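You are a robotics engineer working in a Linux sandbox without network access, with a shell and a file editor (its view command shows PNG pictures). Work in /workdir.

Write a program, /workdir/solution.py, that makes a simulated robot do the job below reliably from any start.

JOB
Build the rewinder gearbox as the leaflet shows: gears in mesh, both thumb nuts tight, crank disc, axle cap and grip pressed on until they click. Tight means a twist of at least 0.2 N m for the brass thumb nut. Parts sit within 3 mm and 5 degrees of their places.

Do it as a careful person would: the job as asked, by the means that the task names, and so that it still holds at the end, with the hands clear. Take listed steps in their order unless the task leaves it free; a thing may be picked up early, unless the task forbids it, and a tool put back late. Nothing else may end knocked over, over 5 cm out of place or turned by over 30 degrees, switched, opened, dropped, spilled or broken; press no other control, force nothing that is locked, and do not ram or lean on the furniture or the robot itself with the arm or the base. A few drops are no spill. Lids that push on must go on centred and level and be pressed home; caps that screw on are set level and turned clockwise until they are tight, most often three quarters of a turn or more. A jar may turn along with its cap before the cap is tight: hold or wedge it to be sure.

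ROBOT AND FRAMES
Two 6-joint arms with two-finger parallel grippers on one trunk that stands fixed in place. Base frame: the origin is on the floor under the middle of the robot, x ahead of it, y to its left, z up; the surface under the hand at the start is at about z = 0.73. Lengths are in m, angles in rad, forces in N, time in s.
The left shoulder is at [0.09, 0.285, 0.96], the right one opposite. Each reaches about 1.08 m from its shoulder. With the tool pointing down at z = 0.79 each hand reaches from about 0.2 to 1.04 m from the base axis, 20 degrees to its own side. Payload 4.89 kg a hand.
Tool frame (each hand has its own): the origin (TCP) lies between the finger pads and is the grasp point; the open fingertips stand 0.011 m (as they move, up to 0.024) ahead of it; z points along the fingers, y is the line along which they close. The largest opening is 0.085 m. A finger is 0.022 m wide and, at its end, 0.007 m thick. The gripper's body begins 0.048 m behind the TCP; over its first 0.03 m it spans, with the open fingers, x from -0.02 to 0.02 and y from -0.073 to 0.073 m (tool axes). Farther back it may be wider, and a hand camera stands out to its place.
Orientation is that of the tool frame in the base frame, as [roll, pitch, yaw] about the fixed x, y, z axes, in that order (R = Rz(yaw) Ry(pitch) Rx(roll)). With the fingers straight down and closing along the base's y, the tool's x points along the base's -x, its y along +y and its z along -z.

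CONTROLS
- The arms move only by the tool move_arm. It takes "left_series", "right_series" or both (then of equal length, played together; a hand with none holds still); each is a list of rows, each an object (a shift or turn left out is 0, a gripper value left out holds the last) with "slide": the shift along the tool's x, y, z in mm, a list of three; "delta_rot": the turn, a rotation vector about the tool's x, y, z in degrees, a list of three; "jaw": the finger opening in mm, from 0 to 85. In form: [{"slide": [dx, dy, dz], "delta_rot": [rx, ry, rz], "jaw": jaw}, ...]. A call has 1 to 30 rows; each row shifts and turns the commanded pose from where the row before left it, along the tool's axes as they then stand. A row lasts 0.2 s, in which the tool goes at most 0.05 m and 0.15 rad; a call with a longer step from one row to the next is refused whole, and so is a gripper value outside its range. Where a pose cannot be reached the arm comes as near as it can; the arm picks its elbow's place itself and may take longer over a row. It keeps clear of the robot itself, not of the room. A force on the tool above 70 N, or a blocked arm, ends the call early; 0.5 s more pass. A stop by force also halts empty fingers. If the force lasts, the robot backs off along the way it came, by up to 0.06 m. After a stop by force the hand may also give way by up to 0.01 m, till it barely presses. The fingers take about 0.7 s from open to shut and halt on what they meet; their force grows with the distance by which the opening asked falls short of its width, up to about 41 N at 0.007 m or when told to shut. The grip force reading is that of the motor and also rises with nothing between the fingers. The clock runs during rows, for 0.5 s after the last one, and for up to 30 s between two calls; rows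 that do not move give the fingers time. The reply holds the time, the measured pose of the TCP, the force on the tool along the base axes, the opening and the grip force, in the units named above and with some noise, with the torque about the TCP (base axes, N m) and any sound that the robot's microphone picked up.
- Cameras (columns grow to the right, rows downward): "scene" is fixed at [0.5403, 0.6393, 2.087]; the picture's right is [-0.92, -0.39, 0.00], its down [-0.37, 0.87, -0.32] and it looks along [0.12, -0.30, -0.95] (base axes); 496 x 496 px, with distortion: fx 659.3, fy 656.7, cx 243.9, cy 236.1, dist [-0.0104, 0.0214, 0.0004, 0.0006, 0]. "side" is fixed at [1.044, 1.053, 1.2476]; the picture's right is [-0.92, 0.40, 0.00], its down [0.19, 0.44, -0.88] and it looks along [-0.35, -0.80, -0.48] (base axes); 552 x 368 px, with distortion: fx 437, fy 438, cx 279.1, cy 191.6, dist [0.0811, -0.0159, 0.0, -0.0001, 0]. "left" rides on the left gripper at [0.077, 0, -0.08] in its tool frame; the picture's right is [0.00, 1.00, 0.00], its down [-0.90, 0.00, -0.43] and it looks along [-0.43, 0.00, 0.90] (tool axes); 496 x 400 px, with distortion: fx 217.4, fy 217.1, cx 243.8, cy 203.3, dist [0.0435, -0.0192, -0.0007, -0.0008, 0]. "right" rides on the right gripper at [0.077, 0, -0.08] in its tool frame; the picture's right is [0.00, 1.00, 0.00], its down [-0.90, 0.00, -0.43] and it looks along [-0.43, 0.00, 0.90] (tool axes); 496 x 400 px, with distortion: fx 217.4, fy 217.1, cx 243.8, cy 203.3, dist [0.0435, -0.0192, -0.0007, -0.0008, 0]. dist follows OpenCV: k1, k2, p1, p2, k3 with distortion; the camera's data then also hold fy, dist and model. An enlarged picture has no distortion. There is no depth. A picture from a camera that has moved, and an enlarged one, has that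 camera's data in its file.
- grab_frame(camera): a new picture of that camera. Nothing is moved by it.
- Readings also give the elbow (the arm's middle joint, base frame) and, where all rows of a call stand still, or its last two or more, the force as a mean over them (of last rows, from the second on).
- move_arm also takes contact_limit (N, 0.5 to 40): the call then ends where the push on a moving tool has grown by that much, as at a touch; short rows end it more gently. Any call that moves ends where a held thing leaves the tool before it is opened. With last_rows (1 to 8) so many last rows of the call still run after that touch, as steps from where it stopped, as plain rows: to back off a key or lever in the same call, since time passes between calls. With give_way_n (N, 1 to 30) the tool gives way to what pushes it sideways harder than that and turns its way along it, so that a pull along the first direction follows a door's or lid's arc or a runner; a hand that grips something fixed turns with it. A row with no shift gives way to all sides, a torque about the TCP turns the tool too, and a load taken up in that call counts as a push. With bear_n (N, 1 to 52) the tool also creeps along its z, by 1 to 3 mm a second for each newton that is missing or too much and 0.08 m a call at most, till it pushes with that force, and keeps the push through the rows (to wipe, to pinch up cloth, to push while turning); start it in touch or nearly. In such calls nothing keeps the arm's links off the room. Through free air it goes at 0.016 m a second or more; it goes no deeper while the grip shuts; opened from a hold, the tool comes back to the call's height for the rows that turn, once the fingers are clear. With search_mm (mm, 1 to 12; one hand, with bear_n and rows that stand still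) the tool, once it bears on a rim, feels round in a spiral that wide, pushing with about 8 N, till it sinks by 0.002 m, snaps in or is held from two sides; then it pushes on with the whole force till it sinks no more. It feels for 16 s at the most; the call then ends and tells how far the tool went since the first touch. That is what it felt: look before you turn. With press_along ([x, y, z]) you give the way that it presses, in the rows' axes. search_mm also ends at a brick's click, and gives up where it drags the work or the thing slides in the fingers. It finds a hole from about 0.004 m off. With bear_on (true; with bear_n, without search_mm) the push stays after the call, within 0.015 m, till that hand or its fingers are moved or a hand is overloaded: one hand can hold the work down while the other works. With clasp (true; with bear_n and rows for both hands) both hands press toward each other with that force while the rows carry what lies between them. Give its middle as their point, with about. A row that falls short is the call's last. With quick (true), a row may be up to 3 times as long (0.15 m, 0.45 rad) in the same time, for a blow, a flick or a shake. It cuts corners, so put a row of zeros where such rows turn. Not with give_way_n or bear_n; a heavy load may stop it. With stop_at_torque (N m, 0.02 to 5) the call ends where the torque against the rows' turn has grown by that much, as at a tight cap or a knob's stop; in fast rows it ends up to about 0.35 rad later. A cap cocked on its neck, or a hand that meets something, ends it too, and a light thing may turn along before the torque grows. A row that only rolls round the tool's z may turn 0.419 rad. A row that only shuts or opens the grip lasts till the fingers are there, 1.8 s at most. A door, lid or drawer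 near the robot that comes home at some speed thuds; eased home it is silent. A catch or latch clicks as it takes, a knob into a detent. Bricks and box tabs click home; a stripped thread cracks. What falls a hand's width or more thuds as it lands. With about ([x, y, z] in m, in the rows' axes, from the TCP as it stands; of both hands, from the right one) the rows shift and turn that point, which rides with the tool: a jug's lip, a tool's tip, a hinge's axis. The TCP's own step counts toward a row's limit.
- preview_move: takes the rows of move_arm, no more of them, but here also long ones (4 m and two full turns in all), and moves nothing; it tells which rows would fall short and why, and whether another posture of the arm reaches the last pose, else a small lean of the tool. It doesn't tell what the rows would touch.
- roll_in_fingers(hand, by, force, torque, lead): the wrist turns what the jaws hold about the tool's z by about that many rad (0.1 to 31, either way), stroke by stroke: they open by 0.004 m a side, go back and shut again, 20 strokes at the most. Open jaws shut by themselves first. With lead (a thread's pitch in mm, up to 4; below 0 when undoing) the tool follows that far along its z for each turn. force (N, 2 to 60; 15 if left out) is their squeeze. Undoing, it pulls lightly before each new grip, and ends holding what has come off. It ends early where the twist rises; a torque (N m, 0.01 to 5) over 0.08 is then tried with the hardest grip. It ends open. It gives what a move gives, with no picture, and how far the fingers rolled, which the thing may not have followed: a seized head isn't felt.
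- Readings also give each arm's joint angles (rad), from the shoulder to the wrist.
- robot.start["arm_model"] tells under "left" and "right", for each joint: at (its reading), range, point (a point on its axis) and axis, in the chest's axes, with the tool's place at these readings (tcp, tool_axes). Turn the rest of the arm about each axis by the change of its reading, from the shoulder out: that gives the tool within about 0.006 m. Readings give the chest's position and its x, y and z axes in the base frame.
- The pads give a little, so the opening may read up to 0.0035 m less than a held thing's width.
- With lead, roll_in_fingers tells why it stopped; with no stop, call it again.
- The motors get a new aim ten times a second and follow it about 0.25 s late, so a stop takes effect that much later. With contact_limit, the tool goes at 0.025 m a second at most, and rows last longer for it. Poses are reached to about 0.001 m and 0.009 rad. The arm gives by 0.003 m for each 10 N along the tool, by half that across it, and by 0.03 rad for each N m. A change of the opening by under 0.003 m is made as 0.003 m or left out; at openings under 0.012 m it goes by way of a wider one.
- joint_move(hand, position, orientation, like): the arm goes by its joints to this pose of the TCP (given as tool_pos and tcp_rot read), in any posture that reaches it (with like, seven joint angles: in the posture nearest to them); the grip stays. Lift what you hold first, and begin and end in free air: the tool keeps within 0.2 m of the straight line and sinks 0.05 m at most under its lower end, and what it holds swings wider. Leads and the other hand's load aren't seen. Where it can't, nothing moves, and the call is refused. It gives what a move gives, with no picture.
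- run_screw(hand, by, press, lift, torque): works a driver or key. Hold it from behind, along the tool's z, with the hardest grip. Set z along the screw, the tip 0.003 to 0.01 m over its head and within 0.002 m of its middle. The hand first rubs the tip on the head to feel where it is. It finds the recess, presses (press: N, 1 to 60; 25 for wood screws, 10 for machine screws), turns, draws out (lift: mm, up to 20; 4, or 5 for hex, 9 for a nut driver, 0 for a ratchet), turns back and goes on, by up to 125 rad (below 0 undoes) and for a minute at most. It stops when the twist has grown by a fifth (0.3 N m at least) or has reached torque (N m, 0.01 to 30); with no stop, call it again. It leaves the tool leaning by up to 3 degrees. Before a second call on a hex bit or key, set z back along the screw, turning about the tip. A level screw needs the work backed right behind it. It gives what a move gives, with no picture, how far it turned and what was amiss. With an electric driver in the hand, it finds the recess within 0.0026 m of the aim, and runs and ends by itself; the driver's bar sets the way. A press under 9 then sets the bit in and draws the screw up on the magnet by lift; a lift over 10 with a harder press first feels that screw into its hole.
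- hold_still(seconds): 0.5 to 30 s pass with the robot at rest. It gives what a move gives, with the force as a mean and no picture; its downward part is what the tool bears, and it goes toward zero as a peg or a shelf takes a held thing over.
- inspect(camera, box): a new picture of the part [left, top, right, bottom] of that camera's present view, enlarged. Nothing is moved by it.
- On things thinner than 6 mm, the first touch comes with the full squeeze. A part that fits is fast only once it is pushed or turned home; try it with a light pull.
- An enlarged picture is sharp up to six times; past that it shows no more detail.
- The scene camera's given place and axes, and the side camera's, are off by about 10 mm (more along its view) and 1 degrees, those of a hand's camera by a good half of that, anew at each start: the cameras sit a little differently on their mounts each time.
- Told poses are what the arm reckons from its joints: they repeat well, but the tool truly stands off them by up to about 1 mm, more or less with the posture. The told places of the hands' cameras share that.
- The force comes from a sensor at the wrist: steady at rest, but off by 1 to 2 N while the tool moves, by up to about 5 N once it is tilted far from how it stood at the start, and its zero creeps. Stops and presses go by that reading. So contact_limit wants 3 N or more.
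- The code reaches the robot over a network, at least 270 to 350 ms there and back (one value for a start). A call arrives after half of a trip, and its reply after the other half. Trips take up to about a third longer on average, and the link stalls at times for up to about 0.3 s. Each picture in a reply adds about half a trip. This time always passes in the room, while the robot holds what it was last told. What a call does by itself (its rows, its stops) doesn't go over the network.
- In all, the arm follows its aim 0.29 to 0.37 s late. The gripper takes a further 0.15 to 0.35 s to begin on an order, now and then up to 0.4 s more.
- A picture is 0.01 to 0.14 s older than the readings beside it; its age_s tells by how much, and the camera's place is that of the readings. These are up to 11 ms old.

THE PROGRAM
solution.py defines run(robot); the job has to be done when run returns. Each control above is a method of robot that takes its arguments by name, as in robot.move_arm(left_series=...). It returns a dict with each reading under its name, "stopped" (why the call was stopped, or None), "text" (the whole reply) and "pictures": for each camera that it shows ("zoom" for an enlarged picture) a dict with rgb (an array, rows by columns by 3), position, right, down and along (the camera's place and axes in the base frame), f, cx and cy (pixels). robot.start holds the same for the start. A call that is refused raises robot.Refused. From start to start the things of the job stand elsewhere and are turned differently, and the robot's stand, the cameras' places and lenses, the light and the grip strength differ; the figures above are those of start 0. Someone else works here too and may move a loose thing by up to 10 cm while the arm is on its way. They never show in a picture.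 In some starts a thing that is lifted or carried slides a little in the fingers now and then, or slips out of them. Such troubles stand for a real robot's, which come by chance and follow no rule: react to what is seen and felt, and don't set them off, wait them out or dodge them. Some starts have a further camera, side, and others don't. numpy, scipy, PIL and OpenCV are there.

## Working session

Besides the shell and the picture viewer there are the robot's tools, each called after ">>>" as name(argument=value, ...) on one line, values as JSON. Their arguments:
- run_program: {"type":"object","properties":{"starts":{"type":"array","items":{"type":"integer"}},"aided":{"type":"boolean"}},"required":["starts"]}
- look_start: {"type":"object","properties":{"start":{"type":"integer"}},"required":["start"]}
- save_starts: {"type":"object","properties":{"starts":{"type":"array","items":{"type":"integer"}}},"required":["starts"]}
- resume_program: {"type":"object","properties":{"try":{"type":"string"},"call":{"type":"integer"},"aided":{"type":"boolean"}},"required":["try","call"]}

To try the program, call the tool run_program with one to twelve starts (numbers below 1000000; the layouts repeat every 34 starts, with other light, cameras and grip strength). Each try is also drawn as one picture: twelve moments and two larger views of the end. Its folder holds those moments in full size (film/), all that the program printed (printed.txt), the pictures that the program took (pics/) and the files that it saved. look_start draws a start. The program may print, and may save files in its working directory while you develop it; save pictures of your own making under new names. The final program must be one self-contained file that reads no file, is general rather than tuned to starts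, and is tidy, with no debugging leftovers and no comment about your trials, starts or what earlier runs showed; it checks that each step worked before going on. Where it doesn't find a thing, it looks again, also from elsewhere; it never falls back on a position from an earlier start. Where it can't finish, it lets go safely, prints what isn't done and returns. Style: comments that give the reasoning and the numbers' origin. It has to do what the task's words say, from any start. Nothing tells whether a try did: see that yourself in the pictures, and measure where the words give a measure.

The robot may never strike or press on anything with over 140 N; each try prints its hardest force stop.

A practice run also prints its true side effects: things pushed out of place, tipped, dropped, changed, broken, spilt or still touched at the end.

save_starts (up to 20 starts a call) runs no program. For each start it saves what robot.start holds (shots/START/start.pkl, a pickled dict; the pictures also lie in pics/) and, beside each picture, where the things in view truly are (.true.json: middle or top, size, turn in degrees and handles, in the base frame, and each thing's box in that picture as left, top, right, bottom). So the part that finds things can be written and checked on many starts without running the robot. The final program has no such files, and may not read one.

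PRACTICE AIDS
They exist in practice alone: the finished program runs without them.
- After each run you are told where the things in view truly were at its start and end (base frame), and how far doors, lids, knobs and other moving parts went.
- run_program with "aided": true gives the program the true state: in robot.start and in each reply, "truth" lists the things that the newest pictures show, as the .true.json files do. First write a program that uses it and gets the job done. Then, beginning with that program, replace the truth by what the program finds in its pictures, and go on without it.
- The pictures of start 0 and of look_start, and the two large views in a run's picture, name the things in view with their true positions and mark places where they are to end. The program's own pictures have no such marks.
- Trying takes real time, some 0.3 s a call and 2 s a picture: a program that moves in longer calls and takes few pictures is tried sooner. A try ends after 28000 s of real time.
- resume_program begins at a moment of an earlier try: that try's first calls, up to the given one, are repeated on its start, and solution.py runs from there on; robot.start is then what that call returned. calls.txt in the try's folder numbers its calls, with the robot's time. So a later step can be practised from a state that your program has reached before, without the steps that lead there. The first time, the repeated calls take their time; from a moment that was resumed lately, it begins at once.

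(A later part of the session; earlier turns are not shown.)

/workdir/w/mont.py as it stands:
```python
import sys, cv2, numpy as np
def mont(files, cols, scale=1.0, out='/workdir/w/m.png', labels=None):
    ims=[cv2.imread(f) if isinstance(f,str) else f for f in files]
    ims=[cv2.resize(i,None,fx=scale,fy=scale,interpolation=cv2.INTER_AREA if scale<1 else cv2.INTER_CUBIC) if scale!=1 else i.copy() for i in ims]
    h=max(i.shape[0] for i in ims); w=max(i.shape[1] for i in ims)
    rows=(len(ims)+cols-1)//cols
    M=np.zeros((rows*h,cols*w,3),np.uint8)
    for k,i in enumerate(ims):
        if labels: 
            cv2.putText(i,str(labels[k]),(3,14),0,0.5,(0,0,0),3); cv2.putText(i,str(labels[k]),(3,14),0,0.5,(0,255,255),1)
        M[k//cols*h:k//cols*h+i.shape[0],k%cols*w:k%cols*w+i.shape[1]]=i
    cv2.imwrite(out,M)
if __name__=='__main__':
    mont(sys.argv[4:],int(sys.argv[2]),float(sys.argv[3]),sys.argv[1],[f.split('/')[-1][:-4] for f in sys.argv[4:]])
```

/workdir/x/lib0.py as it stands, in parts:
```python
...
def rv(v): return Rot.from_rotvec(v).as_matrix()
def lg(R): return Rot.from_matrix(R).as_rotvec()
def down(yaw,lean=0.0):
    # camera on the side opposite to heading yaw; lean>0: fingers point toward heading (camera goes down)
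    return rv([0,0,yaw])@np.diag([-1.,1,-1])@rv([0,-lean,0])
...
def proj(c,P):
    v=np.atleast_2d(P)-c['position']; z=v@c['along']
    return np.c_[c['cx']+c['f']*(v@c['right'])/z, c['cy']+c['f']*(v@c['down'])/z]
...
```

View /workdir/w/m.png

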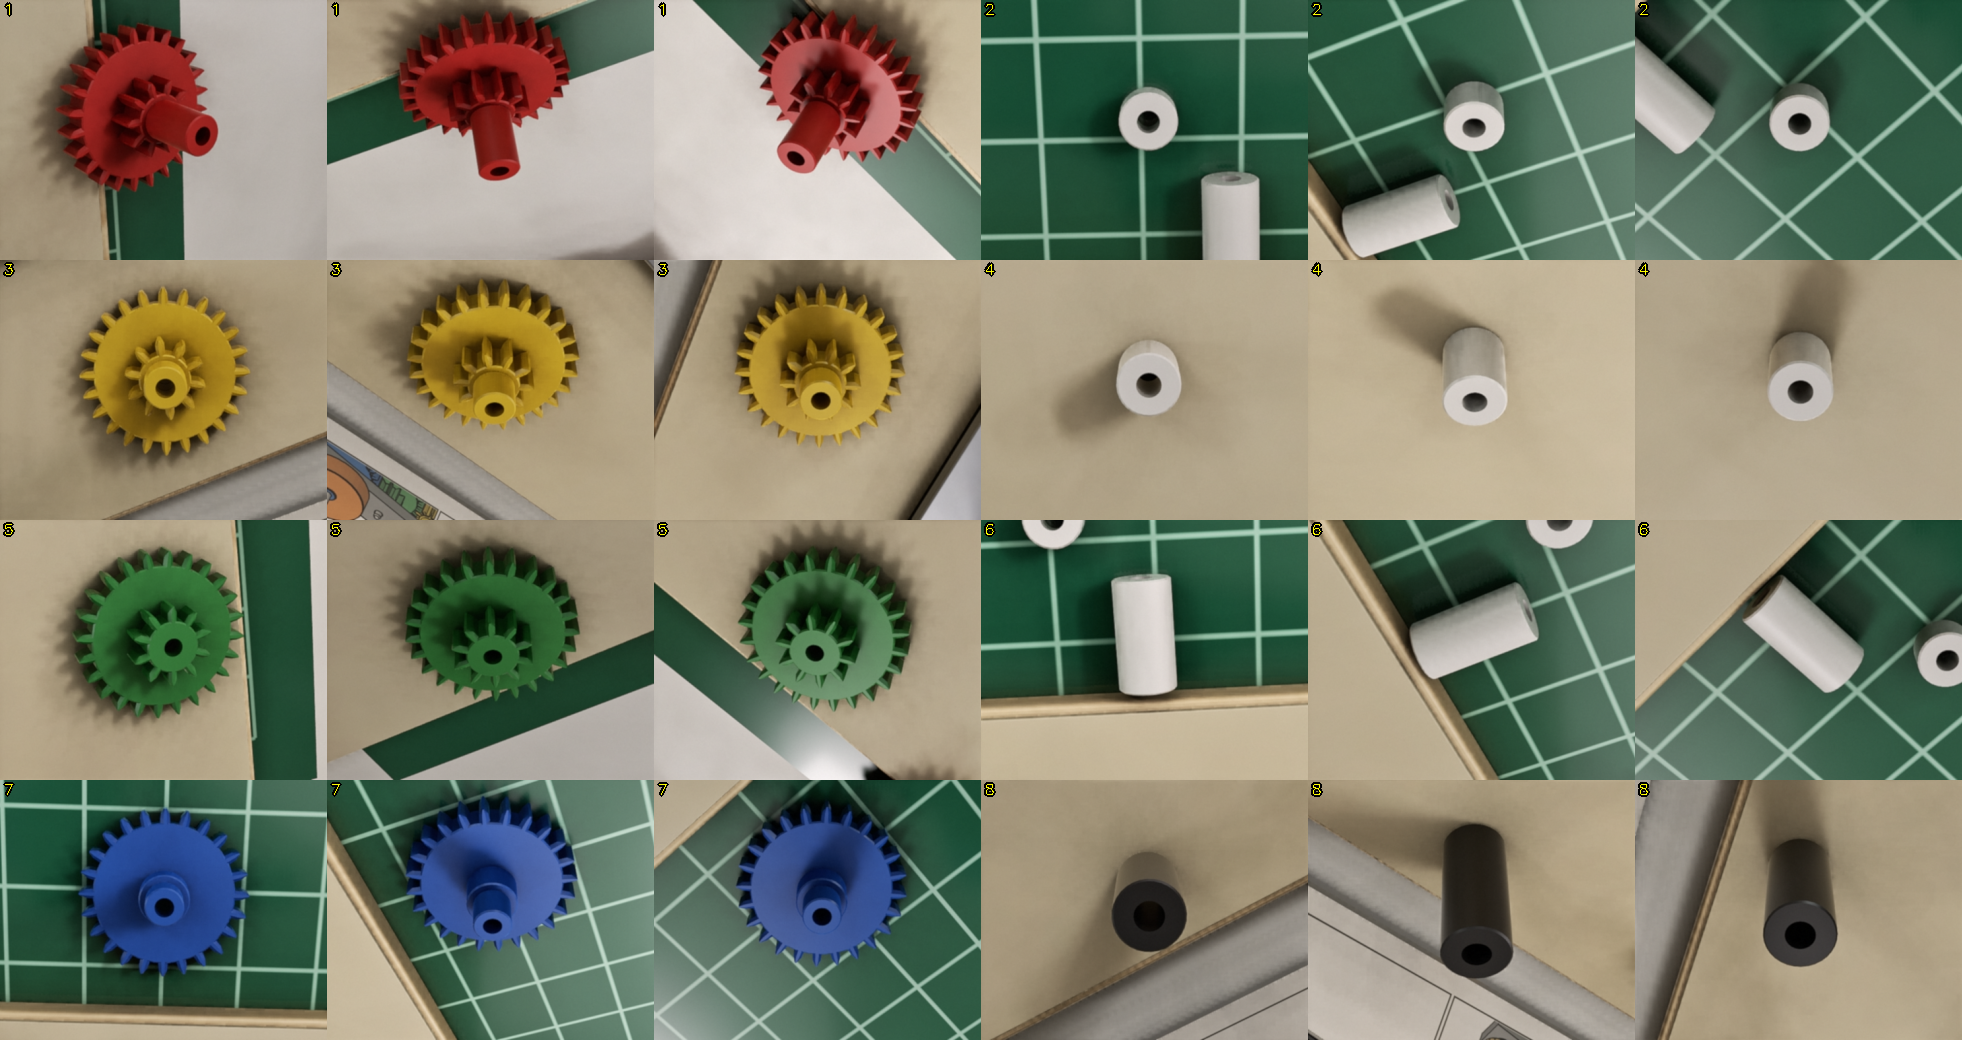

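View /workdir/w/m2.png

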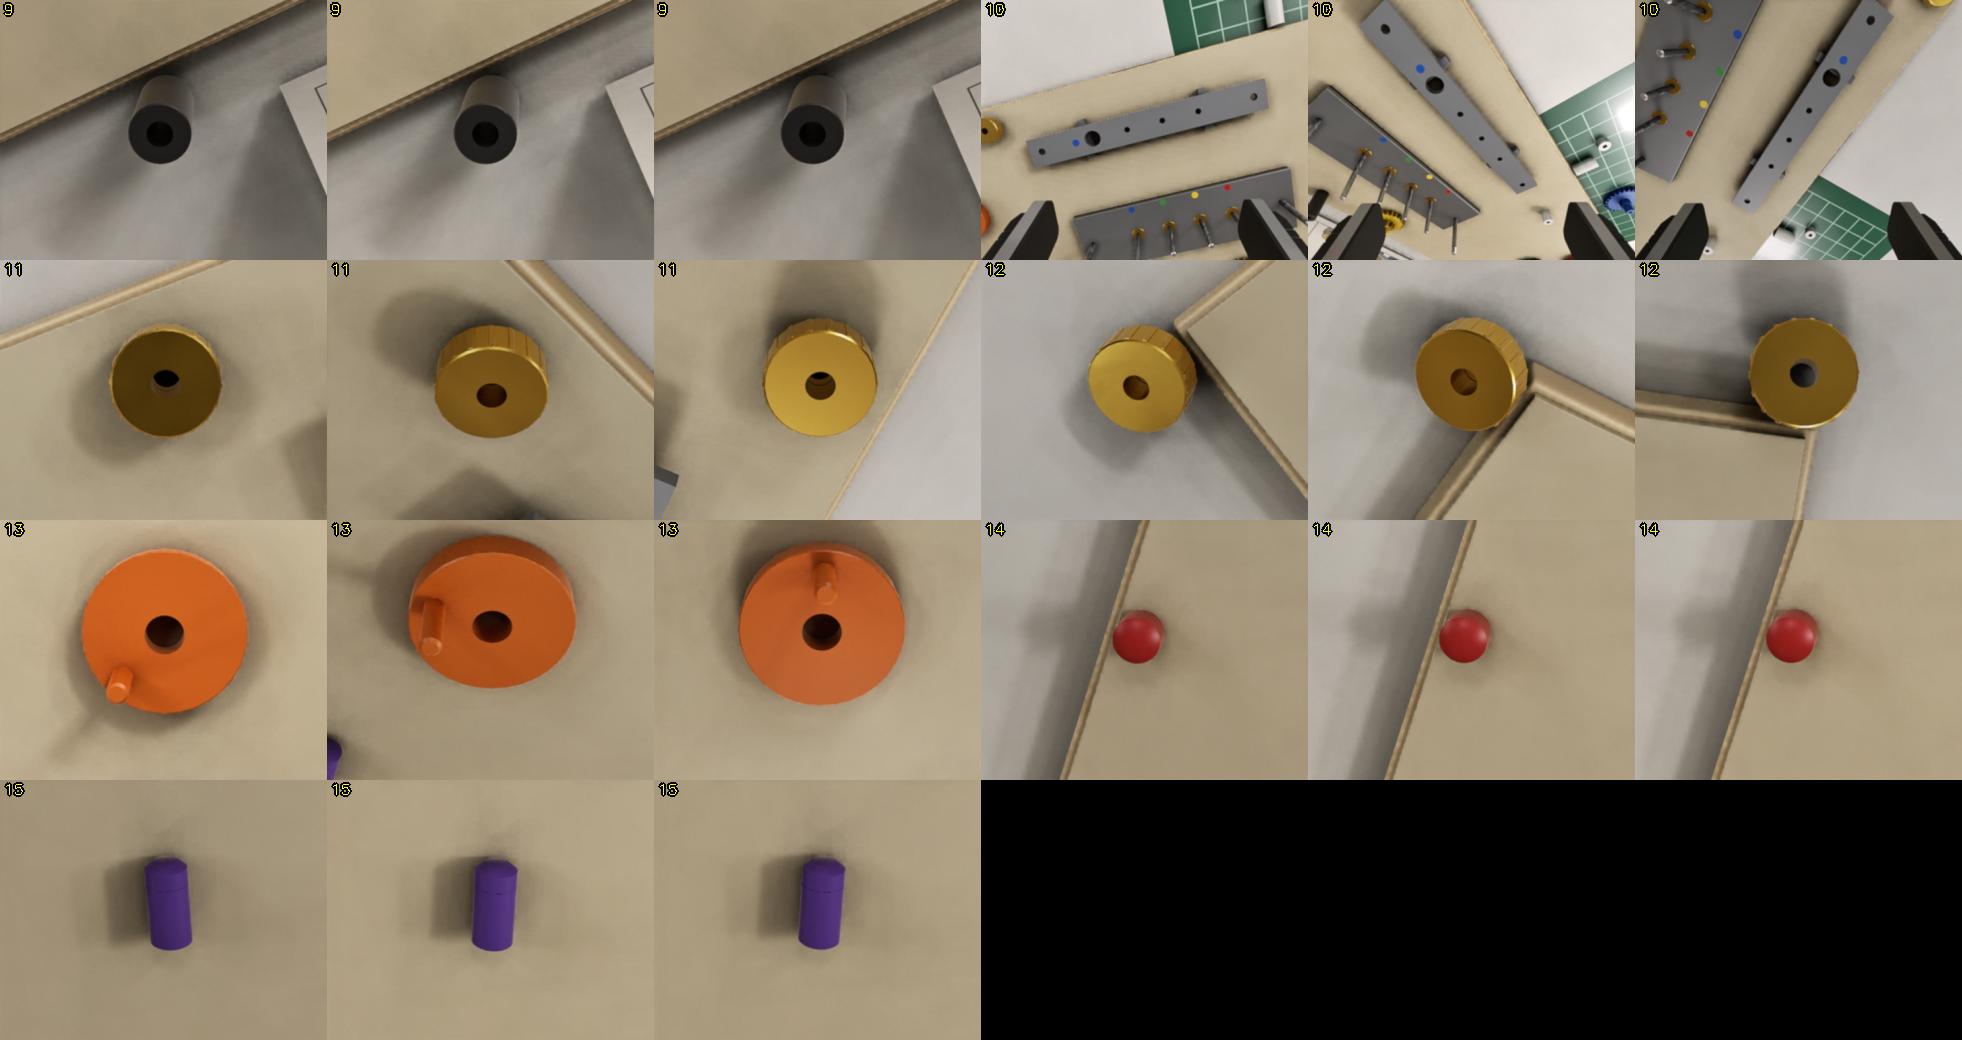

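View /workdir/w/m3.png

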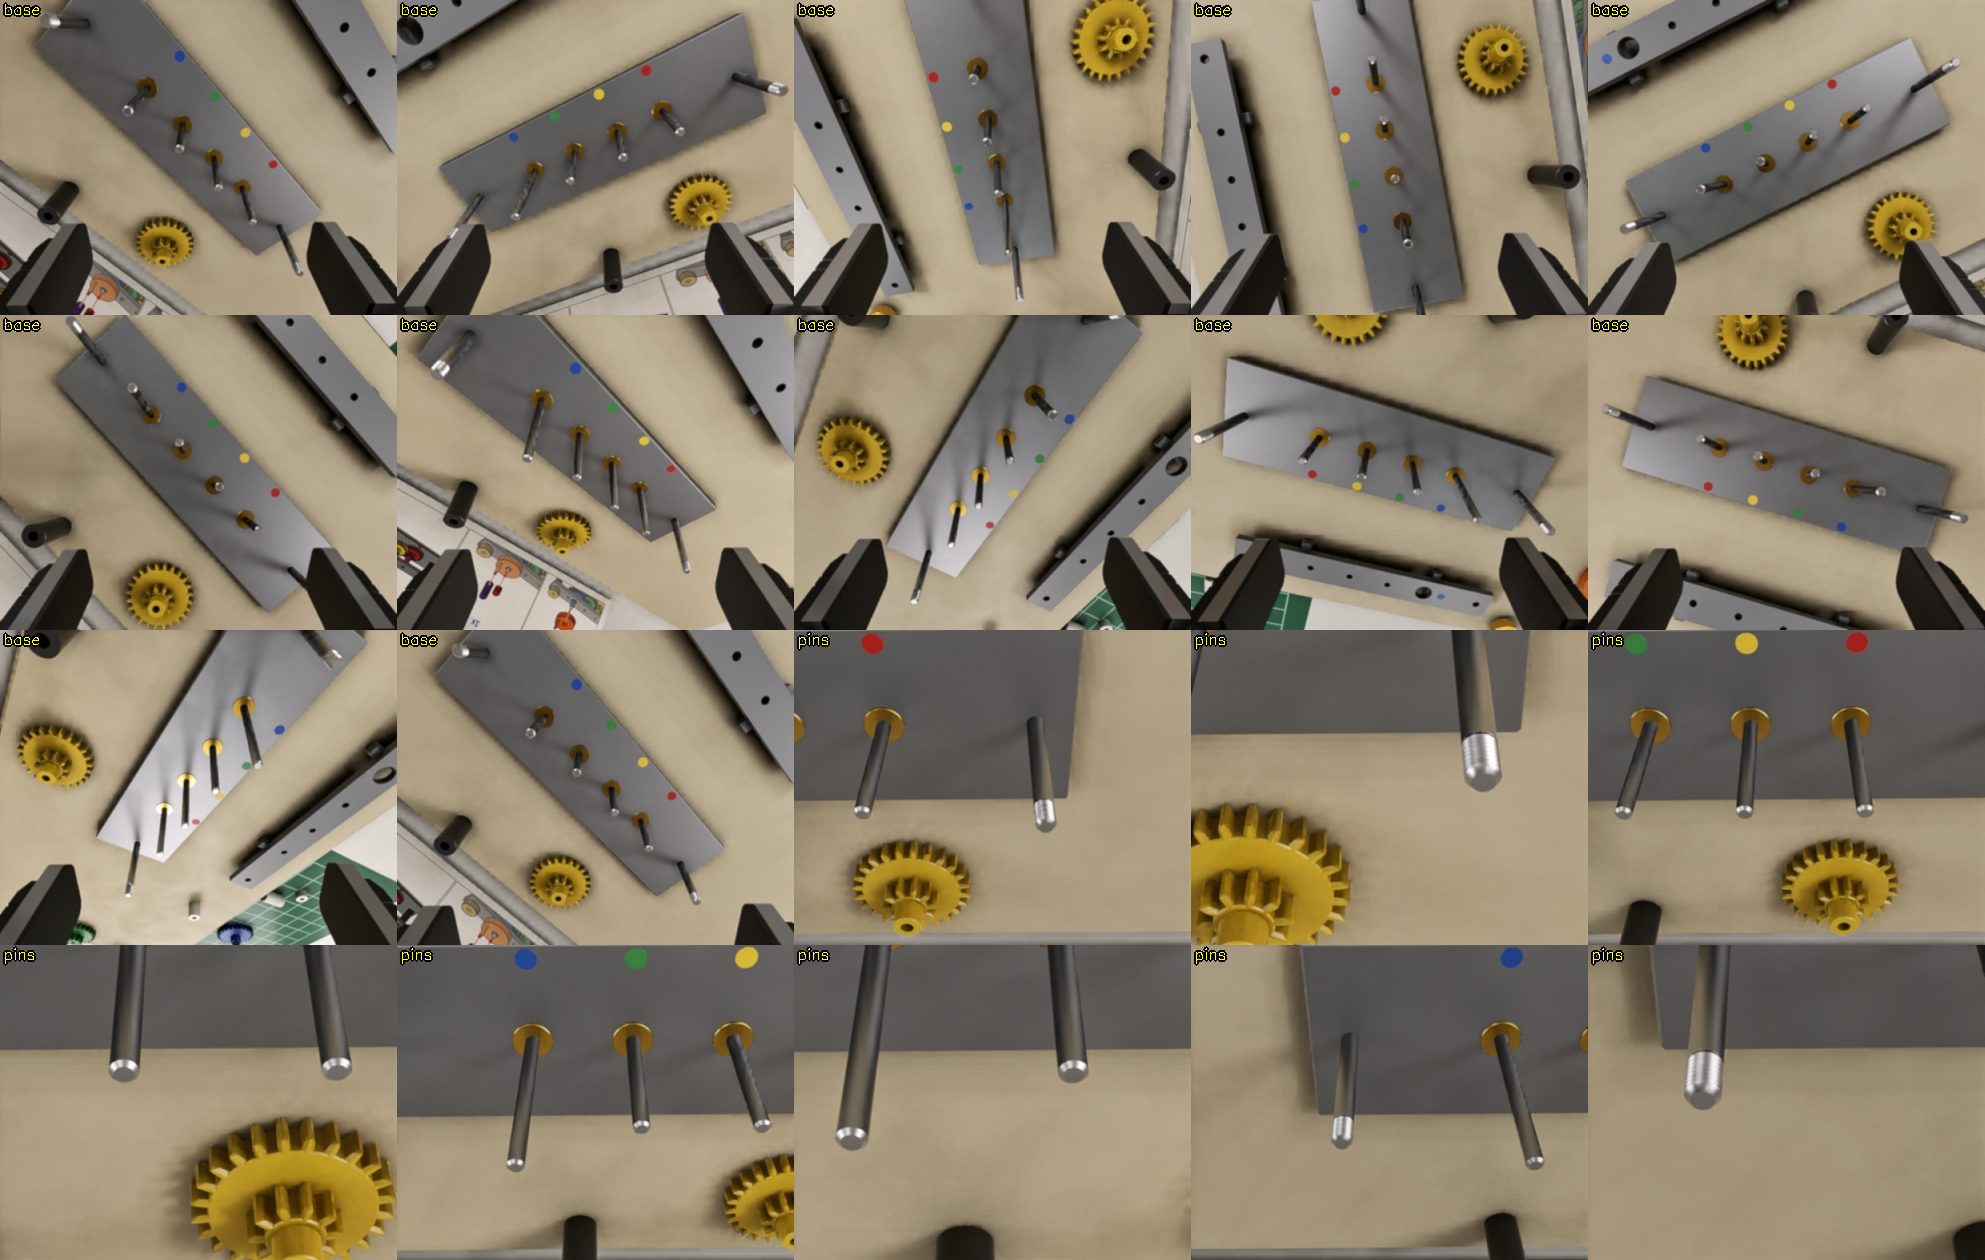

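```bash
cd /workdir; cat > w/a4.py <<'E'
import sys; sys.path.insert(0,'x'); sys.path.insert(0,'w')
from lib0 import *
from scipy.optimize import least_squares
log=pickle.load(open('runs/006_start33/log.pkl','rb'))
A=[];Bv=[]
for l in log:
    c=l['cam']; Rc=np.c_[c['right'],c['down'],c['along']]
    A.append(l['R'].T@(c['position']-l['p'])); Bv.append(lg(CR.T@l['R'].T@Rc))
print(np.mean(A,0)*1000,np.std(A,0)*1000,np.mean(Bv,0)*1000,np.std(Bv,0)*1000)
B=np.array([0.801,0.33,0.748]); ex=np.array([-1,-1,0])/2**.5; ey=np.array([1,-1,0])/2**.5
obs=[]
for l in log:
    if l['tag'] not in('base','pins'): continue
    c=l['cam']; im=c['rgb'].astype(np.float32); r,g,b=im.transpose(2,0,1)
    for k,s in enumerate([r-np.maximum(g,b),np.minimum(r,g)-b,g-np.maximum(r,b),b-np.maximum(r,g)]):
        u=proj(c,B+ex*(-0.052+0.035*k)-0.028*ey)[0]; z=(B-c['position'])@c['along']; R=int(0.011*c['f']/z)
        x0,y0=int(u[0])-R,int(u[1])-R
        if x0<0 or y0<0 or x0+2*R>495 or y0+2*R>393: continue
        p=s[y0:y0+2*R,x0:x0+2*R]; t=p.max()*0.5
        n,lb,st,ce=cv2.connectedComponentsWithStats((p>t).astype(np.uint8)); j=1+st[1:,4].argmax()
        if st[j,4]<0.3*np.pi*(0.0035*c['f']/z)**2 or st[j,4]>1.5*np.pi*(0.0035*c['f']/z)**2: continue
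        m=cv2.dilate((lb==j).astype(np.uint8),np.ones((5,5)))*np.clip(p-0.5*t,0,t); yy,xx=np.mgrid[:2*R,:2*R]
        obs.append((c,k,np.array([x0+(m*xx).sum()/m.sum(),y0+(m*yy).sum()/m.sum()])))
print(len(obs))
def cc(c,x):
    Rc=np.c_[c['right'],c['down'],c['along']]; R2=Rc@rv(x[:3]); d=dict(c); d.update(position=c['position']+Rc@x[3:6],right=R2[:,0],down=R2[:,1],along=R2[:,2]); return d
def res(x):
    out=[]
    for c,k,uv in obs:
        d=cc(c,x); P=x[6+3*k:9+3*k]; out.append((proj(d,P)[0]-uv)*((P-d['position'])@d['along'])/c['f']*1000)
    return np.ravel(out)
x0=np.r_[np.zeros(6),np.ravel([B+ex*(-0.052+0.035*k)-0.028*ey for k in range(4)])]
s=least_squares(res,x0,loss='soft_l1',f_scale=0.2,x_scale=0.01)
print(s.x[:6]*1000); P=s.x[6:].reshape(4,3); print((P-B)@np.c_[ex,ey,[0,0,1]]*1000); r=res(s.x).reshape(-1,2); print(r.std(0)); print(np.round(r,2).reshape(-1)[:96].reshape(-1,8))
J=s.jac; print(np.sqrt(np.diag(np.linalg.inv(J.T@J)))[:9]*r.std()*1000)
np.save('w/he33.npy',s.x)
E
python3 w/a4.py
```

```text
[ 76.7931  -0.0122 -79.5413] [0.2477 0.2506 0.1933] [ 0.0716  0.1139 -0.6253] [0.684  0.7361 0.6326]
48
[-7.0906  1.8669  4.0217 -0.7702  1.6888  6.1077]
[[-51.8254 -29.886    1.6416]
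 [-17.3669 -29.794    1.6276]
 [ 17.1081 -29.6784   1.6019]
 [ 51.5953 -29.5672   1.5857]]
[0.1128 0.0933]
[[ 0.1   0.01  0.1  -0.02  0.1  -0.04  0.06 -0.07]
 [-0.11  0.04 -0.11  0.08 -0.11  0.08 -0.1   0.12]
 [ 0.   -0.15  0.01 -0.11  0.03 -0.07  0.05 -0.09]
 [ 0.01 -0.03  0.04  0.02  0.07  0.06  0.08  0.07]
 [-0.06 -0.05 -0.05 -0.05 -0.02 -0.05 -0.04 -0.02]
 [-0.02 -0.08 -0.01 -0.08  0.01 -0.07  0.02 -0.1 ]
 [-0.11 -0.02 -0.06 -0.02 -0.04 -0.05 -0.05 -0.06]
 [-0.09  0.25 -0.09  0.25 -0.09  0.2  -0.1   0.2 ]
 [ 0.19 -0.07  0.14 -0.13  0.09 -0.11  0.02 -0.06]
 [ 0.1   0.11  0.1   0.11  0.11  0.08  0.05  0.07]
 [-0.24  0.02 -0.26  0.02 -0.28  0.03 -0.25  0.  ]
 [ 0.11 -0.01  0.16 -0.    0.17  0.01  0.16  0.03]]
[1.1956 2.3599 4.9358 0.4186 0.2018 1.1922 0.3461 0.316  0.1212]
```

```bash
cd /workdir; mkdir -p src; cat > src/10_maths.py <<'E'
import itertools

import cv2
import numpy as np
from scipy.optimize import least_squares
from scipy.spatial.transform import Rotation

MM = 0.001
DEG = np.pi / 180
EX, EY, UP = np.eye(3)


# ---------------------------------------------------------------------------
# Geometry
# ---------------------------------------------------------------------------

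def unit(v):
    return v / np.maximum(np.linalg.norm(v, axis=-1, keepdims=True), 1e-12)


def turn(vector):
    """Rotation matrix of a rotation vector."""
    return cv2.Rodrigues(np.asarray(vector, float))[0]


def turn_vector(matrix):
    return Rotation.from_matrix(matrix).as_rotvec()


def angle_between(a, b):
    return float(np.arccos(np.clip(unit(a) @ unit(b), -1, 1)))


def swing(a, b):
    """The smallest rotation that takes direction a to direction b."""
    axis = np.cross(a, b)
    if np.linalg.norm(axis) < 1e-9:
        axis = np.cross(a, EX if abs(a[0]) < 0.9 else EY)
    return turn(unit(axis) * angle_between(a, b))


def wrap(angle):
    return (angle + np.pi) % (2 * np.pi) - np.pi


def level(angle):
    """Horizontal unit vector with this bearing."""
    return np.array([np.cos(angle), np.sin(angle), 0.0])


def bearing(v):
    return float(np.arctan2(v[1], v[0]))


class Pose:
    """A rigid frame. pose(points) maps its points to the parent frame."""

    def __init__(self, p=(0, 0, 0), R=np.eye(3)):
        self.p = np.array(p, float)
        self.R = np.array(R, float)

    def __call__(self, points):
        return np.asarray(points) @ self.R.T + self.p

    def __matmul__(self, other):
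        return Pose(self(other.p), self.R @ other.R)

    def local(self, points):
        return (np.asarray(points) - self.p) @ self.R

    def inverse(self):
        return Pose(-self.R.T @ self.p, self.R.T)

    def shifted(self, by):
        return Pose(self.p + by, self.R)

    def turned(self, rotation, about):
        return Pose(about + rotation @ (self.p - about), rotation @ self.R)

    @property
    def axis(self):
        return self.R[:, 2]
E
cat > src/20_shapes.py <<'E'


# ---------------------------------------------------------------------------
# Shapes: what the cameras look for and what the hand must keep clear of
# ---------------------------------------------------------------------------

class Shape:
    """A part made of upright drums and boxes, with the edges that show on it.

    All arguments are in mm, in the part's own frame (z = 0 at its foot).
    drums: (x, y, radius, z0, z1)      solids whose rims and sides are edges
    boxes: (x, y, half x, half y, z0, z1)
    rings: (x, y, radius, z)           further circles: bores and painted dots
    teeth: (count, root radius, tip radius, z0, z1) of a gear's wheel
    bulk:  drums that hide things but have no clean edges (pinions, domes)
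    """

    def __init__(self, tint, drums=(), boxes=(), rings=(), teeth=None, bulk=()):
        self.tint = tint
        self.drums = np.array(drums, float).reshape(-1, 5) * MM
        self.boxes = np.array(boxes, float).reshape(-1, 6) * MM
        self.rings = np.array(rings, float).reshape(-1, 4) * MM
        self.solids = np.vstack([self.drums, np.array(bulk, float).reshape(-1, 5) * MM])
        self.teeth = teeth
        if teeth:
            _, root, tip, z0, z1 = teeth
            self.solids = np.vstack([self.solids, np.array([0, 0, (root + tip) / 2, z0, z1]) * MM])
        self.hulls = [np.vstack([circle(x, y, r, z, 16)[0] for z in (z0, z1)])
                      for x, y, r, z0, z1 in self.solids]
        self.hulls += [np.array(list(itertools.product((x - a, x + a), (y - b, y + b), (z0, z1))))
                       for x, y, a, b, z0, z1 in self.boxes]
        self.corners = np.vstack(self.hulls)
        self.height = self.corners[:, 2].max()
        self.middle = np.array([0, 0, self.height / 2])
        self.radius = teeth[2] * MM if teeth else np.hypot(*self.corners[:, :2].T).max()
        self.extent = np.hypot(self.radius, self.height / 2)
        self._creases = {}

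    def creases(self, step, with_teeth):
        """Points and tangents of the edges that do not depend on the viewpoint."""
        if (step, with_teeth) not in self._creases:
            rims = [(x, y, r, z) for x, y, r, z0, z1 in self.drums for z in (z0, z1)]
            found = [circle(x, y, r, z, max(12, int(2 * np.pi * r / step)))
                     for x, y, r, z in [*rims, *self.rings]]
            for x, y, a, b, z0, z1 in self.boxes:
                loop = [(x - a, y - b), (x + a, y - b), (x + a, y + b), (x - a, y + b)]
                for (c, d), z in itertools.product(zip(loop, loop[1:] + loop[:1]), (z0, z1)):
                    found.append(line((*c, z), (*d, z), step))
            if self.teeth and with_teeth:
                found += tooth_edges(*self.teeth)
            self._creases[step, with_teeth] = [np.vstack(a) for a in zip(*found)]
        return self._creases[step, with_teeth]

    def edges(self, eye, step, with_teeth=True):
        """Points and tangents of the edges that can be seen from eye."""
        found = [self.creases(step, with_teeth)]
        for x, y, r, z0, z1 in self.drums:
            away = np.hypot(eye[0] - x, eye[1] - y)
            if away > 1.3 * r:
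                for side in (-1, 1):
                    at = r * level(bearing(eye - (x, y, 0)) + side * np.arccos(r / away))
                    found.append(line(at + (x, y, z0), at + (x, y, z1), step))
        points, tangents = (np.vstack(a) for a in zip(*found))
        seen = ~self.hides(points, eye, -0.06 * MM)
        return points[seen], tangents[seen]

    def hides(self, points, eye, margin):
        """Which points have a solid, grown by margin, between them and eye."""
        ray = eye - points
        ray[np.abs(ray) < 1e-9] = 1e-9

        def slab(k, low, high):
            a = (low - margin - points[:, k, None]) / ray[:, k, None]
            b = (high + margin - points[:, k, None]) / ray[:, k, None]
            return np.minimum(a, b), np.maximum(a, b)

        def cut(*spans):
            enter = np.max([s[0] for s in spans], axis=0)
            leave = np.min([s[1] for s in spans], axis=0)
            return ((enter < leave) & (leave > 0) & (enter < 1)).any(axis=1)

        x, y, r, z0, z1 = self.solids.T
        dx, dy = points[:, :1] - x, points[:, 1:2] - y
        square = (ray[:, :2] ** 2).sum(axis=1, keepdims=True)
        nearest = -(dx * ray[:, :1] + dy * ray[:, 1:2]) / square
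        half = np.sqrt(np.maximum(nearest ** 2 - (dx ** 2 + dy ** 2 - (r + margin) ** 2) / square, 0))
        hidden = cut((nearest - half, nearest + half), slab(2, z0, z1))
        x, y, a, b, z0, z1 = self.boxes.T
        return hidden | cut(slab(0, x - a, x + a), slab(1, y - b, y + b), slab(2, z0, z1))

    def distance(self, points):
        """Signed distance of points (own frame) from the solids."""
        px, py, pz = (points[..., k, None] for k in range(3))
        x, y, r, z0, z1 = self.solids.T
        if self.teeth:
            r = np.append(r[:-1], self.radius)
        gaps = [[np.hypot(px - x, py - y) - r, np.maximum(z0 - pz, pz - z1)]]
        x, y, a, b, z0, z1 = self.boxes.T
        gaps.append([np.abs(px - x) - a, np.abs(py - y) - b, np.maximum(z0 - pz, pz - z1)])
        each = [np.linalg.norm(np.maximum(g, 0), axis=0) + np.minimum(np.max(g, axis=0), 0) for g in gaps]
        return np.concatenate(each, axis=-1).min(axis=-1)


def circle(x, y, r, z, count):
    a = np.arange(count) * 2 * np.pi / count
    return (np.c_[x + r * np.cos(a), y + r * np.sin(a), np.full(count, z)],
            np.c_[-np.sin(a), np.cos(a), np.zeros(count)])


def line(start, end, step):
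    start, end = np.array(start, float), np.array(end, float)
    count = max(1, round(np.linalg.norm(end - start) / step))
    share = (np.arange(count)[:, None] + 0.5) / count
    return start + share * (end - start), np.tile(unit(end - start), (count, 1))


def tooth_edges(count, root, tip, z0, z1):
    """Flanks of a wheel's teeth on its two faces, and the root circle between them."""
    outline = [((root + 0.5, 1.3), (root + 2.0, 1.3)), ((tip - 2.0, 1.15), (tip - 0.3, 0.45))]
    found = []
    for k, z in itertools.product(range(count), (z0, z1)):
        spin = turn(UP * 2 * np.pi * k / count) * MM
        for ((r0, w0), (r1, w1)), side in itertools.product(outline, (-1, 1)):
            found.append(line(spin @ (r0, side * w0, z), spin @ (r1, side * w1, z), 2 * MM))
    return found
E
cat > src/30_vision.py <<'E'


# ---------------------------------------------------------------------------
# Vision: pictures, a coarse search by templates and a fine fit to edges
# ---------------------------------------------------------------------------

# Hue (degrees), its tolerance, and the saturation range over which a pixel
# begins to count. Yellow and brass share the board's hue, so they need more
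# saturation; the cutting mat is a bluer green (hue 150) than the gear.
HUES = {'red': (358, 11, 0.25, 0.45), 'orange': (19, 9, 0.40, 0.60), 'yellow': (47, 13, 0.50, 0.70),
        'brass': (40, 13, 0.48, 0.68), 'green': (122, 17, 0.15, 0.35), 'blue': (222, 16, 0.30, 0.50),
        'purple': (266, 20, 0.22, 0.42)}


def ramp(x, low, high):
    return np.clip((x - low) / (high - low), 0, 1)


def likeness(rgb, tint):
    """How much each pixel looks like this material, from 0 to 1."""
    hue, saturation, value = cv2.split(cv2.cvtColor(rgb / np.float32(255), cv2.COLOR_RGB2HSV))
    if tint == 'white':
        return ramp(rgb[..., 2] / np.float32(255), 0.3, 0.9) * ramp(saturation, 0.3, 0.08)
    if tint == 'black':
        return ramp(value, 0.42, 0.2) * ramp(saturation * value, 0.16, 0.08)
    if tint == 'grey':
        return ramp(saturation, 0.22, 0.12) * ramp(value, 0.72, 0.6) * ramp(value, 0.12, 0.22)
    centre, width, low, high = HUES[tint]
    off = np.abs((hue - centre + 180) % 360 - 180)
    return ramp(off, 1.4 * width, 0.8 * width) * ramp(saturation, low, high) * ramp(value, 0.05, 0.12)


class View:
    """A picture without distortion and its pinhole camera (x right, y down, z along)."""

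    def __init__(self, rgb, camera, f, centre, told=None, screens=()):
        self.rgb = rgb
        self.camera = camera
        self.f = f
        self.centre = np.array(centre, float)
        self.told = told                 # the camera's pose before its mount error is taken out
        self.screens = list(screens)     # (shape, pose) of known things that may hide the subject
        self._smooth = None

    def project(self, points):
        seen = self.camera.local(points)
        return self.centre + self.f * seen[..., :2] / np.maximum(seen[..., 2:], 1e-3)

    def on_plane(self, pixels, z):
        """Where the rays through these pixels meet the height z."""
        flat = (np.asarray(pixels, float) - self.centre) / self.f
        ray = np.concatenate([flat, np.ones_like(flat[..., :1])], axis=-1) @ self.camera.R.T
        return self.camera.p + ray * (z - self.camera.p[2]) / ray[..., 2:]

    def covers(self, pixels, border=0):
        size = np.array(self.rgb.shape[1::-1]) - 1
        return ((pixels >= border) & (pixels <= size - border)).all(axis=-1)

    def matrix(self):
        lens = np.array([[self.f, 0, self.centre[0]], [0, self.f, self.centre[1]], [0, 0, 1]])
        return lens @ self.camera.R.T

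    def smooth(self):
        if self._smooth is None:
            self._smooth = cv2.GaussianBlur(self.rgb.astype(np.float32), (0, 0), 0.8)
        return self._smooth

    def hidden(self, points):
        result = np.zeros(len(points), bool)
        for shape, pose in self.screens:
            result |= shape.hides(pose.local(points), pose.local(self.camera.p), 0.3 * MM)
        return result


def from_above(views, middle, half, grain, heading=0.0):
    """Pictures taken from one spot, redrawn for a camera there that looks straight down.

    A level thing then keeps its shape wherever it lies. The result spans
    middle +- half (x along heading), with grain metres to a pixel.
    """
    camera = Pose(views[0].camera.p, turn(UP * heading) @ np.diag([1.0, -1, -1]))
    size = np.ceil(2 * np.broadcast_to(half, 2) / grain).astype(int)
    result = View(np.zeros((size[1], size[0], 3), np.uint8), camera,
                  (camera.p[2] - middle[2]) / grain, (0, 0), screens=views[0].screens)
    result.centre = (size - 1) / 2 - result.project(middle)
    result.known = np.zeros(size[::-1], np.uint8)
    for view in views:
        shrink = grain * view.f / np.linalg.norm(middle - camera.p)
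        source = cv2.GaussianBlur(view.rgb, (0, 0), max(0.3, 0.4 * shrink))
        warp = result.matrix() @ np.linalg.inv(view.matrix())
        inside = cv2.warpPerspective(np.full(source.shape[:2], 255, np.uint8), warp, tuple(size)) == 255
        drawn = cv2.warpPerspective(source, warp, tuple(size), borderMode=cv2.BORDER_REPLICATE)
        use = inside | (result.known == 0)
        result.rgb[use] = drawn[use]
        result.known[inside] = 1
    return result


def evidence(view, tint, grain):
    """Three maps for templates: edge direction (doubled angle, two maps) and the material."""
    image = np.log(cv2.GaussianBlur(view.rgb.astype(np.float32), (0, 0), 0.6) + 25)
    gx, gy = (cv2.Sobel(image, cv2.CV_32F, *order) / 8 for order in ((1, 0), (0, 1)))
    xx, yy, xy = (gx * gx).mean(axis=2), (gy * gy).mean(axis=2), (gx * gy).mean(axis=2)
    # Faint and strong edges count alike once they stand above the picture's grain.
    scale = cv2.erode(view.known, np.ones((5, 5))) / (xx + yy + 0.035 ** 2)
    like = likeness(view.rgb, tint).astype(np.float32)
    contrast = (like - cv2.GaussianBlur(like, (0, 0), 3 * MM / grain)) * view.known
    maps = [cv2.GaussianBlur(m * scale, (0, 0), 0.8) for m in (xx - yy, 2 * xy)]
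    return cv2.merge([*maps, contrast * np.float32(grain / MM)])


def outline(view, shape, pose, step, with_teeth=True):
    """The shape's visible edge points, their pixels and the edges' normals in the picture."""
    points, tangents = shape.edges(pose.local(view.camera.p), step, with_teeth)
    pixels = view.project(pose(points))
    along = view.project(pose(points + 0.1 * MM * tangents)) - pixels
    length = np.linalg.norm(along, axis=1) / (0.1 * MM * view.f / np.linalg.norm(pose.p - view.camera.p))
    keep = (length > 0.25) & ~view.hidden(pose(points))
    along = unit(along[keep])
    return points[keep], pixels[keep], np.c_[-along[:, 1], along[:, 0]], np.minimum(length[keep], 1.0)


def silhouette(view, shape, pose, size, corner=(0, 0)):
    mask = np.zeros(size, np.uint8)
    for hull in shape.hulls:
        pixels = np.round((view.project(pose(hull)) - corner) * 8).astype(np.int32)
        cv2.fillConvexPoly(mask, cv2.convexHull(pixels), 1, shift=3)
    return mask


def template_scores(view, maps, shape, pose, grain):
    """Score of the posed shape for each pixel to which its middle could be shifted."""
    middle = view.project(pose(shape.middle))
    reach = int(np.abs(view.project(pose(shape.corners)) - middle).max()) + 3
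    size = 2 * reach + 1
    step = max(1.2 * MM, 2 * grain)
    _, pixels, normals, lengths = outline(view, shape, pose, step, with_teeth=False)
    template = np.zeros((size, size, 3), np.float32)
    template[..., 2] = 2 * silhouette(view, shape, pose, (size, size), middle - reach)
    column, row = np.clip(np.round(pixels - middle + reach).astype(int), 0, size - 1).T
    weight = lengths * step / grain
    template[row, column, 0] = weight * (normals[:, 0] ** 2 - normals[:, 1] ** 2)
    template[row, column, 1] = weight * 2 * normals[:, 0] * normals[:, 1]
    scores = sum(cv2.filter2D(m, -1, t, borderType=cv2.BORDER_CONSTANT)
                 for m, t in zip(cv2.split(maps), cv2.split(template)))
    # An edge that the template has and the picture lacks counts against it.
    return (scores - 0.25 * weight.sum()) * grain / MM


def search(views, shape, rotations, middle, span, floor=None, keep=5):
    """Poses at which the shape may stand, best first, with its middle within span of middle.

    floor (low, high) limits the height of the shape's lowest point.
    """
    grain = np.clip(shape.extent / 28, 0.4 * MM, 2 * MM)
    flats = [from_above([v], middle, span + 1.5 * shape.extent + 6 * MM, grain) for v in views]
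    maps = [evidence(flat, shape.tint, grain) for flat in flats]
    steps = np.arange(-span, span + grain, 1.5 * grain)
    grid = middle + np.array(np.meshgrid(steps, steps, steps[np.abs(steps) < 16 * MM])).reshape(3, -1).T
    cells = [np.clip(np.round(flat.project(grid)).astype(int), 0, flat.rgb.shape[0] - 1).T for flat in flats]
    found = []
    for R in rotations:
        pose = Pose(middle - R @ shape.middle, R)
        allowed = np.ones(len(grid), bool)
        if floor is not None:
            lowest = grid[:, 2] - middle[2] + pose(shape.corners)[:, 2].min()
            allowed = (lowest > floor[0]) & (lowest < floor[1])
        if allowed.any():
            total = sum(template_scores(flat, m, shape, pose, grain)[row, column]
                        for flat, m, (column, row) in zip(flats, maps, cells))
            best = np.argmax(np.where(allowed, total, -np.inf))
            found.append((total[best], pose.shifted(grid[best] - middle)))
    return [pose for _, pose in sorted(found, key=lambda f: -f[0])[:keep]]


def edge_matches(view, shape, pose, reach, step):
    """For each model edge point, the nearest clear edge of the picture within reach (m).

    Returns model points, matched pixels, normals, and weights (0 where there is none).
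    """
    points, pixels, normals, lengths = outline(view, shape, pose, step)
    radius = max(2.5, reach * view.f / np.linalg.norm(pose(shape.middle) - view.camera.p))
    keep = view.covers(pixels, radius + 4)
    points, pixels, normals, lengths = points[keep], pixels[keep], normals[keep], lengths[keep]
    if not len(points):
        return points, pixels, normals, lengths, lengths
    offsets = np.arange(-np.ceil(radius) - 2, np.ceil(radius) + 2.5)
    along = np.c_[normals[:, 1], -normals[:, 0]]
    strips = []
    for side in (-1.5, 0, 1.5):
        at = (pixels + side * along)[:, None] + offsets[None, :, None] * normals[:, None]
        strips.append(cv2.remap(view.smooth(), at.astype(np.float32), None, cv2.INTER_LINEAR))
    profile = np.mean(strips, axis=0)
    across = np.linalg.norm(profile[:, 2:] - profile[:, :-2], axis=2) / 2
    lengthwise = np.linalg.norm(strips[2] - strips[0], axis=2)[:, 1:-1] / 3
    before, here, after = across[:, :-2], across[:, 1:-1], across[:, 2:]
    # A peak must be sharp, above the noise, and of an edge that runs the model's way.
    noise = 2.0 + 0.012 * np.linalg.norm(profile[:, 2:-2], axis=2)
    clear = here ** 2 / (here ** 2 + noise ** 2) * ramp(lengthwise[:, 1:-1] / (here + 1e-3), 0.8, 0.4)
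    clear *= (here > before) & (here >= after)
    offsets = offsets[2:-2]
    merit = clear * (here + 1e-3) ** 0.2 * np.exp(-0.5 * (offsets / (0.7 * radius)) ** 2)
    pick = np.arange(len(points)), merit.argmax(axis=1)
    bend = np.minimum(before[pick] - 2 * here[pick] + after[pick], -1e-6)
    shift = offsets[pick[1]] + np.clip(0.5 * (before[pick] - after[pick]) / bend, -0.5, 0.5)
    return points, pixels + shift[:, None] * normals, normals, clear[pick] * lengths, lengths


def misfit(view, pose, points, pixels, normals):
    """Distances (m, at the part) of the projected model points from their matched edges."""
    world = pose(points)
    return ((view.project(world) - pixels) * normals).sum(axis=1) * view.camera.local(world)[:, 2] / view.f


class Fit:
    """A pose with the share and the length (mm) of the model's edges that the pictures confirm."""

    def __init__(self, pose, share, length, colour):
        self.pose, self.share, self.length, self.colour = pose, share, length, colour
        self.score = length * (1 - 0.35 / max(share, 0.01))


def refine(views, shape, pose, reaches=(2.0, 1.2, 0.7, 0.4, 0.3), stiffness=None):
    """Fit the pose to the edges in all views, with a window (mm) that narrows each round.

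    stiffness (6 x 6, for a shift of the middle and a turn about it, world axes)
    holds the pose to where it began, in units of one edge point.
    """
    step = max(0.8 * MM, shape.extent / 40)
    stiffness = np.zeros((6, 6)) if stiffness is None else stiffness
    scale = np.r_[np.ones(3), np.full(3, shape.extent)]
    moved = np.zeros(6)
    for reach in np.array(reaches) * MM:
        matches = [edge_matches(view, shape, pose, reach, step) for view in views]
        for _ in range(3):
            middle = pose(shape.middle)
            normal, pull = np.diag(0.02 * scale ** 2) + stiffness, -stiffness @ moved
            for view, (points, pixels, normals, weights, _) in zip(views, matches):
                error = misfit(view, pose, points, pixels, normals)
                flat = (pixels - view.centre) / view.f
                slope = np.c_[normals, -(normals * flat).sum(axis=1)] @ view.camera.R.T
                jacobian = np.c_[slope, np.cross(pose(points) - middle, slope)]
                weights = weights / (1 + (error / (0.5 * reach)) ** 2) ** 2
                normal += jacobian.T @ (jacobian * weights[:, None])
                pull -= jacobian.T @ (error * weights)
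            change = np.linalg.solve(normal, pull)
            moved += change
            pose = pose.turned(turn(change[3:]), middle).shifted(change[:3])
    return judge(views, shape, pose, step)


def judge(views, shape, pose, step):
    confirmed, expected, colours = 0.0, 1e-9, []
    for view in views:
        points, pixels, normals, weights, lengths = edge_matches(view, shape, pose, 0.5 * MM, step)
        pixel = np.linalg.norm(pose.p - view.camera.p) / view.f
        error = misfit(view, pose, points, pixels, normals) / max(0.25 * MM, 0.8 * pixel)
        confirmed += (weights * np.exp(-0.5 * error ** 2)).sum()
        expected += lengths.sum()
        inside = silhouette(view, shape, pose, view.rgb.shape[:2])
        for screen in view.screens:
            if np.linalg.norm(screen[1].p - view.camera.p) < np.linalg.norm(pose.p - view.camera.p):
                inside &= 1 - silhouette(view, *screen, inside.shape)
        colours.append(view.rgb[::3, ::3][inside[::3, ::3] > 0])
    colours = np.vstack(colours)
    colour = float(likeness(colours[None], shape.tint).mean()) if len(colours) else 0.0
    return Fit(pose, confirmed / expected, confirmed * step / MM, colour)
E
cat > w/common.py <<'E'
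import sys,pickle,glob,time,json,os
sys.path.insert(0,'/workdir/w')
from mont import mont
def load_src(upto=99):
    return ''.join(open(f).read() for f in sorted(glob.glob('/workdir/src/*.py')) if int(os.path.basename(f)[:2])<=upto)
E
cat > w/viz.py <<'E'
np.set_printoptions(precision=3,suppress=True,linewidth=200)
def mkview(c,x=np.zeros(6)):
    U,_,Vt=np.linalg.svd(np.c_[c['right'],c['down'],c['along']]); told=Pose(c['position'],U@Vt)
    return View(c['rgb'],told@Pose(x[3:6],turn(x[:3])),c['f'],(c['cx'],c['cy']),told)
def overlay(v,items,k=2,step=0.0008,crop=None):
    im=cv2.resize(v.rgb[...,::-1],None,fx=k,fy=k,interpolation=cv2.INTER_CUBIC); allp=[]
    for sh,pose in items:
        _,px,_,_=outline(v,sh,pose,step); allp.append(px)
        for u in px: 
            x,y=np.round((u+0.5)*k-0.5).astype(int)
            if 0<=x<im.shape[1] and 0<=y<im.shape[0]: im[y:y+(2 if crop else 1),x:x+(2 if crop else 1)]=(255,255,0) if sh.tint not in('blue','green') else (0,255,255)
    if crop:
        sh,pose=items[0]; c=(v.project(pose(sh.middle))+0.5)*k; h=int((sh.extent*1.15+0.002)*v.f/np.linalg.norm(pose.p-v.camera.p)*k)
        im=cv2.resize(cv2.getRectSubPix(im,(2*h,2*h),tuple(map(float,c))),(crop,crop),interpolation=cv2.INTER_AREA)
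    return im
E
cat > w/a5.py <<'E'
from common import *
exec(load_src(30)); exec(open('w/viz.py').read())
log=pickle.load(open('runs/006_start33/log.pkl','rb')); he=np.load('w/he33.npy')
V=[mkview(l['cam'],he) for l in log if isinstance(l['tag'],str)]
D=he[6:].reshape(4,3); ex=unit(D[3]-D[0]); ex[2]=0; R=turn(UP*bearing(ex))
pose=Pose(D.mean(0)+R@[0,0.029,-0.007],R)
X=(np.arange(4)-1.5)*34.5
def meas(V,pose,mk,x0,name,reaches=(1.5,1,0.6,0.4,0.3)):
    x=np.array(x0,float)
    for reach in reaches:
        M=[edge_matches(v,mk(x),pose,reach*MM,0.0005) for v in V]
        # numeric derivative through regenerated edges with the same sample count
        rows=[];err=[];W=[]
        sh=mk(x)
        for v,(pts,px,nr,w,_) in zip(V,M):
            if len(pts)==0: continue
            e=misfit(v,pose,pts,px,nr); J=[]
            from scipy.spatial import cKDTree
            for i in range(len(x)):
                x2=x.copy(); x2[i]+=0.01
                p2,_=mk(x2).edges(pose.local(v.camera.p),0.0005)
                d,j=cKDTree(p2).query(pts); J.append(np.where(d<0.0003,(misfit(v,pose,p2[j],px,nr)-e)/0.01,0))
            rows.append(np.array(J).T); err.append(e); W.append(w/(1+(e/(0.5*reach*MM))**2)**2)
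        J=np.clip(np.vstack(rows)*1000,-3,3); e=np.concatenate(err)*1000; w=np.concatenate(W)
        x-=np.linalg.solve(J.T@(J*w[:,None])+0.01*np.eye(len(x)),J.T@(e*w))
    print(name,np.round(x,2),'w %.2f rms %.3f'%(w.mean(),np.sqrt((w*e*e).sum()/w.sum())))
    return x
if __name__=='__main__':
    for k in range(4):
        meas(V,pose,lambda x:Shape('grey',rings=[x],bulk=[(0,0,1,-9,-8)]),[X[k],-29,3.3,7],'dot')
    for k in range(4):
        meas(V,pose,lambda x:Shape('grey',drums=[(x[0],x[1],x[2],x[3],x[4]),(x[0],x[1],x[5],x[4],x[6])]),[X[k],0,7,7,8,2.5,54 if k<3 else 69],'pin',(2,1.5,1.5,1,0.6,0.4,0.3))
    for s in(-1,1):
        meas(V,pose,lambda x:Shape('grey',drums=[(x[0],x[1],x[2],7,x[3])]),[s*104,0,3,61],'stud',(3,2,1.5,1,0.6,0.4,0.3))
    meas(V,pose,lambda x:Shape('grey',boxes=[x]),[0,0,118,35,2,7],'plate',(2,1.5,1,0.6,0.4,0.3))
    sh=Shape('grey',boxes=[(0,0,118,35,2,7)],drums=[(x,0,7,7,8) for x in X]+[(x,0,2.5,8,54 if x<40 else 69) for x in X]+[(x,0,3,7,61) for x in(-104,104)],rings=[(x,-29,3.3,7) for x in X])
    mont([overlay(V[i],[(sh,pose)]) for i in (12,15,16,18)],2,1,'w/m.png')
E
python3 w/a5.py
```

```text
dot [-51.74 -28.92   3.14   6.9 ] w 0.51 rms 0.074
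dot [-17.26 -28.96   3.42   7.16] w 0.60 rms 0.063
dot [ 17.21 -28.93   3.28   6.98] w 0.52 rms 0.072
dot [ 51.71 -29.02   3.27   6.99] w 0.54 rms 0.076
pin [-51.65   0.95   6.79   7.41   8.06   2.22  53.24] w 0.23 rms 0.094
pin [-17.26   0.93   6.8    7.56   8.1    2.34  53.25] w 0.27 rms 0.088
pin [17.33  0.92  6.78  7.39  8.    2.3  53.12] w 0.26 rms 0.092
pin [51.73  0.92  6.73  6.89  8.03  2.43 67.94] w 0.25 rms 0.090
stud [-103.71    0.99    2.67   59.55] w 0.28 rms 0.083
stud [103.69   0.91   2.88  59.78] w 0.21 rms 0.090
plate [  0.27   0.3  117.21  35.1    3.1    6.72] w 0.20 rms 0.099
```

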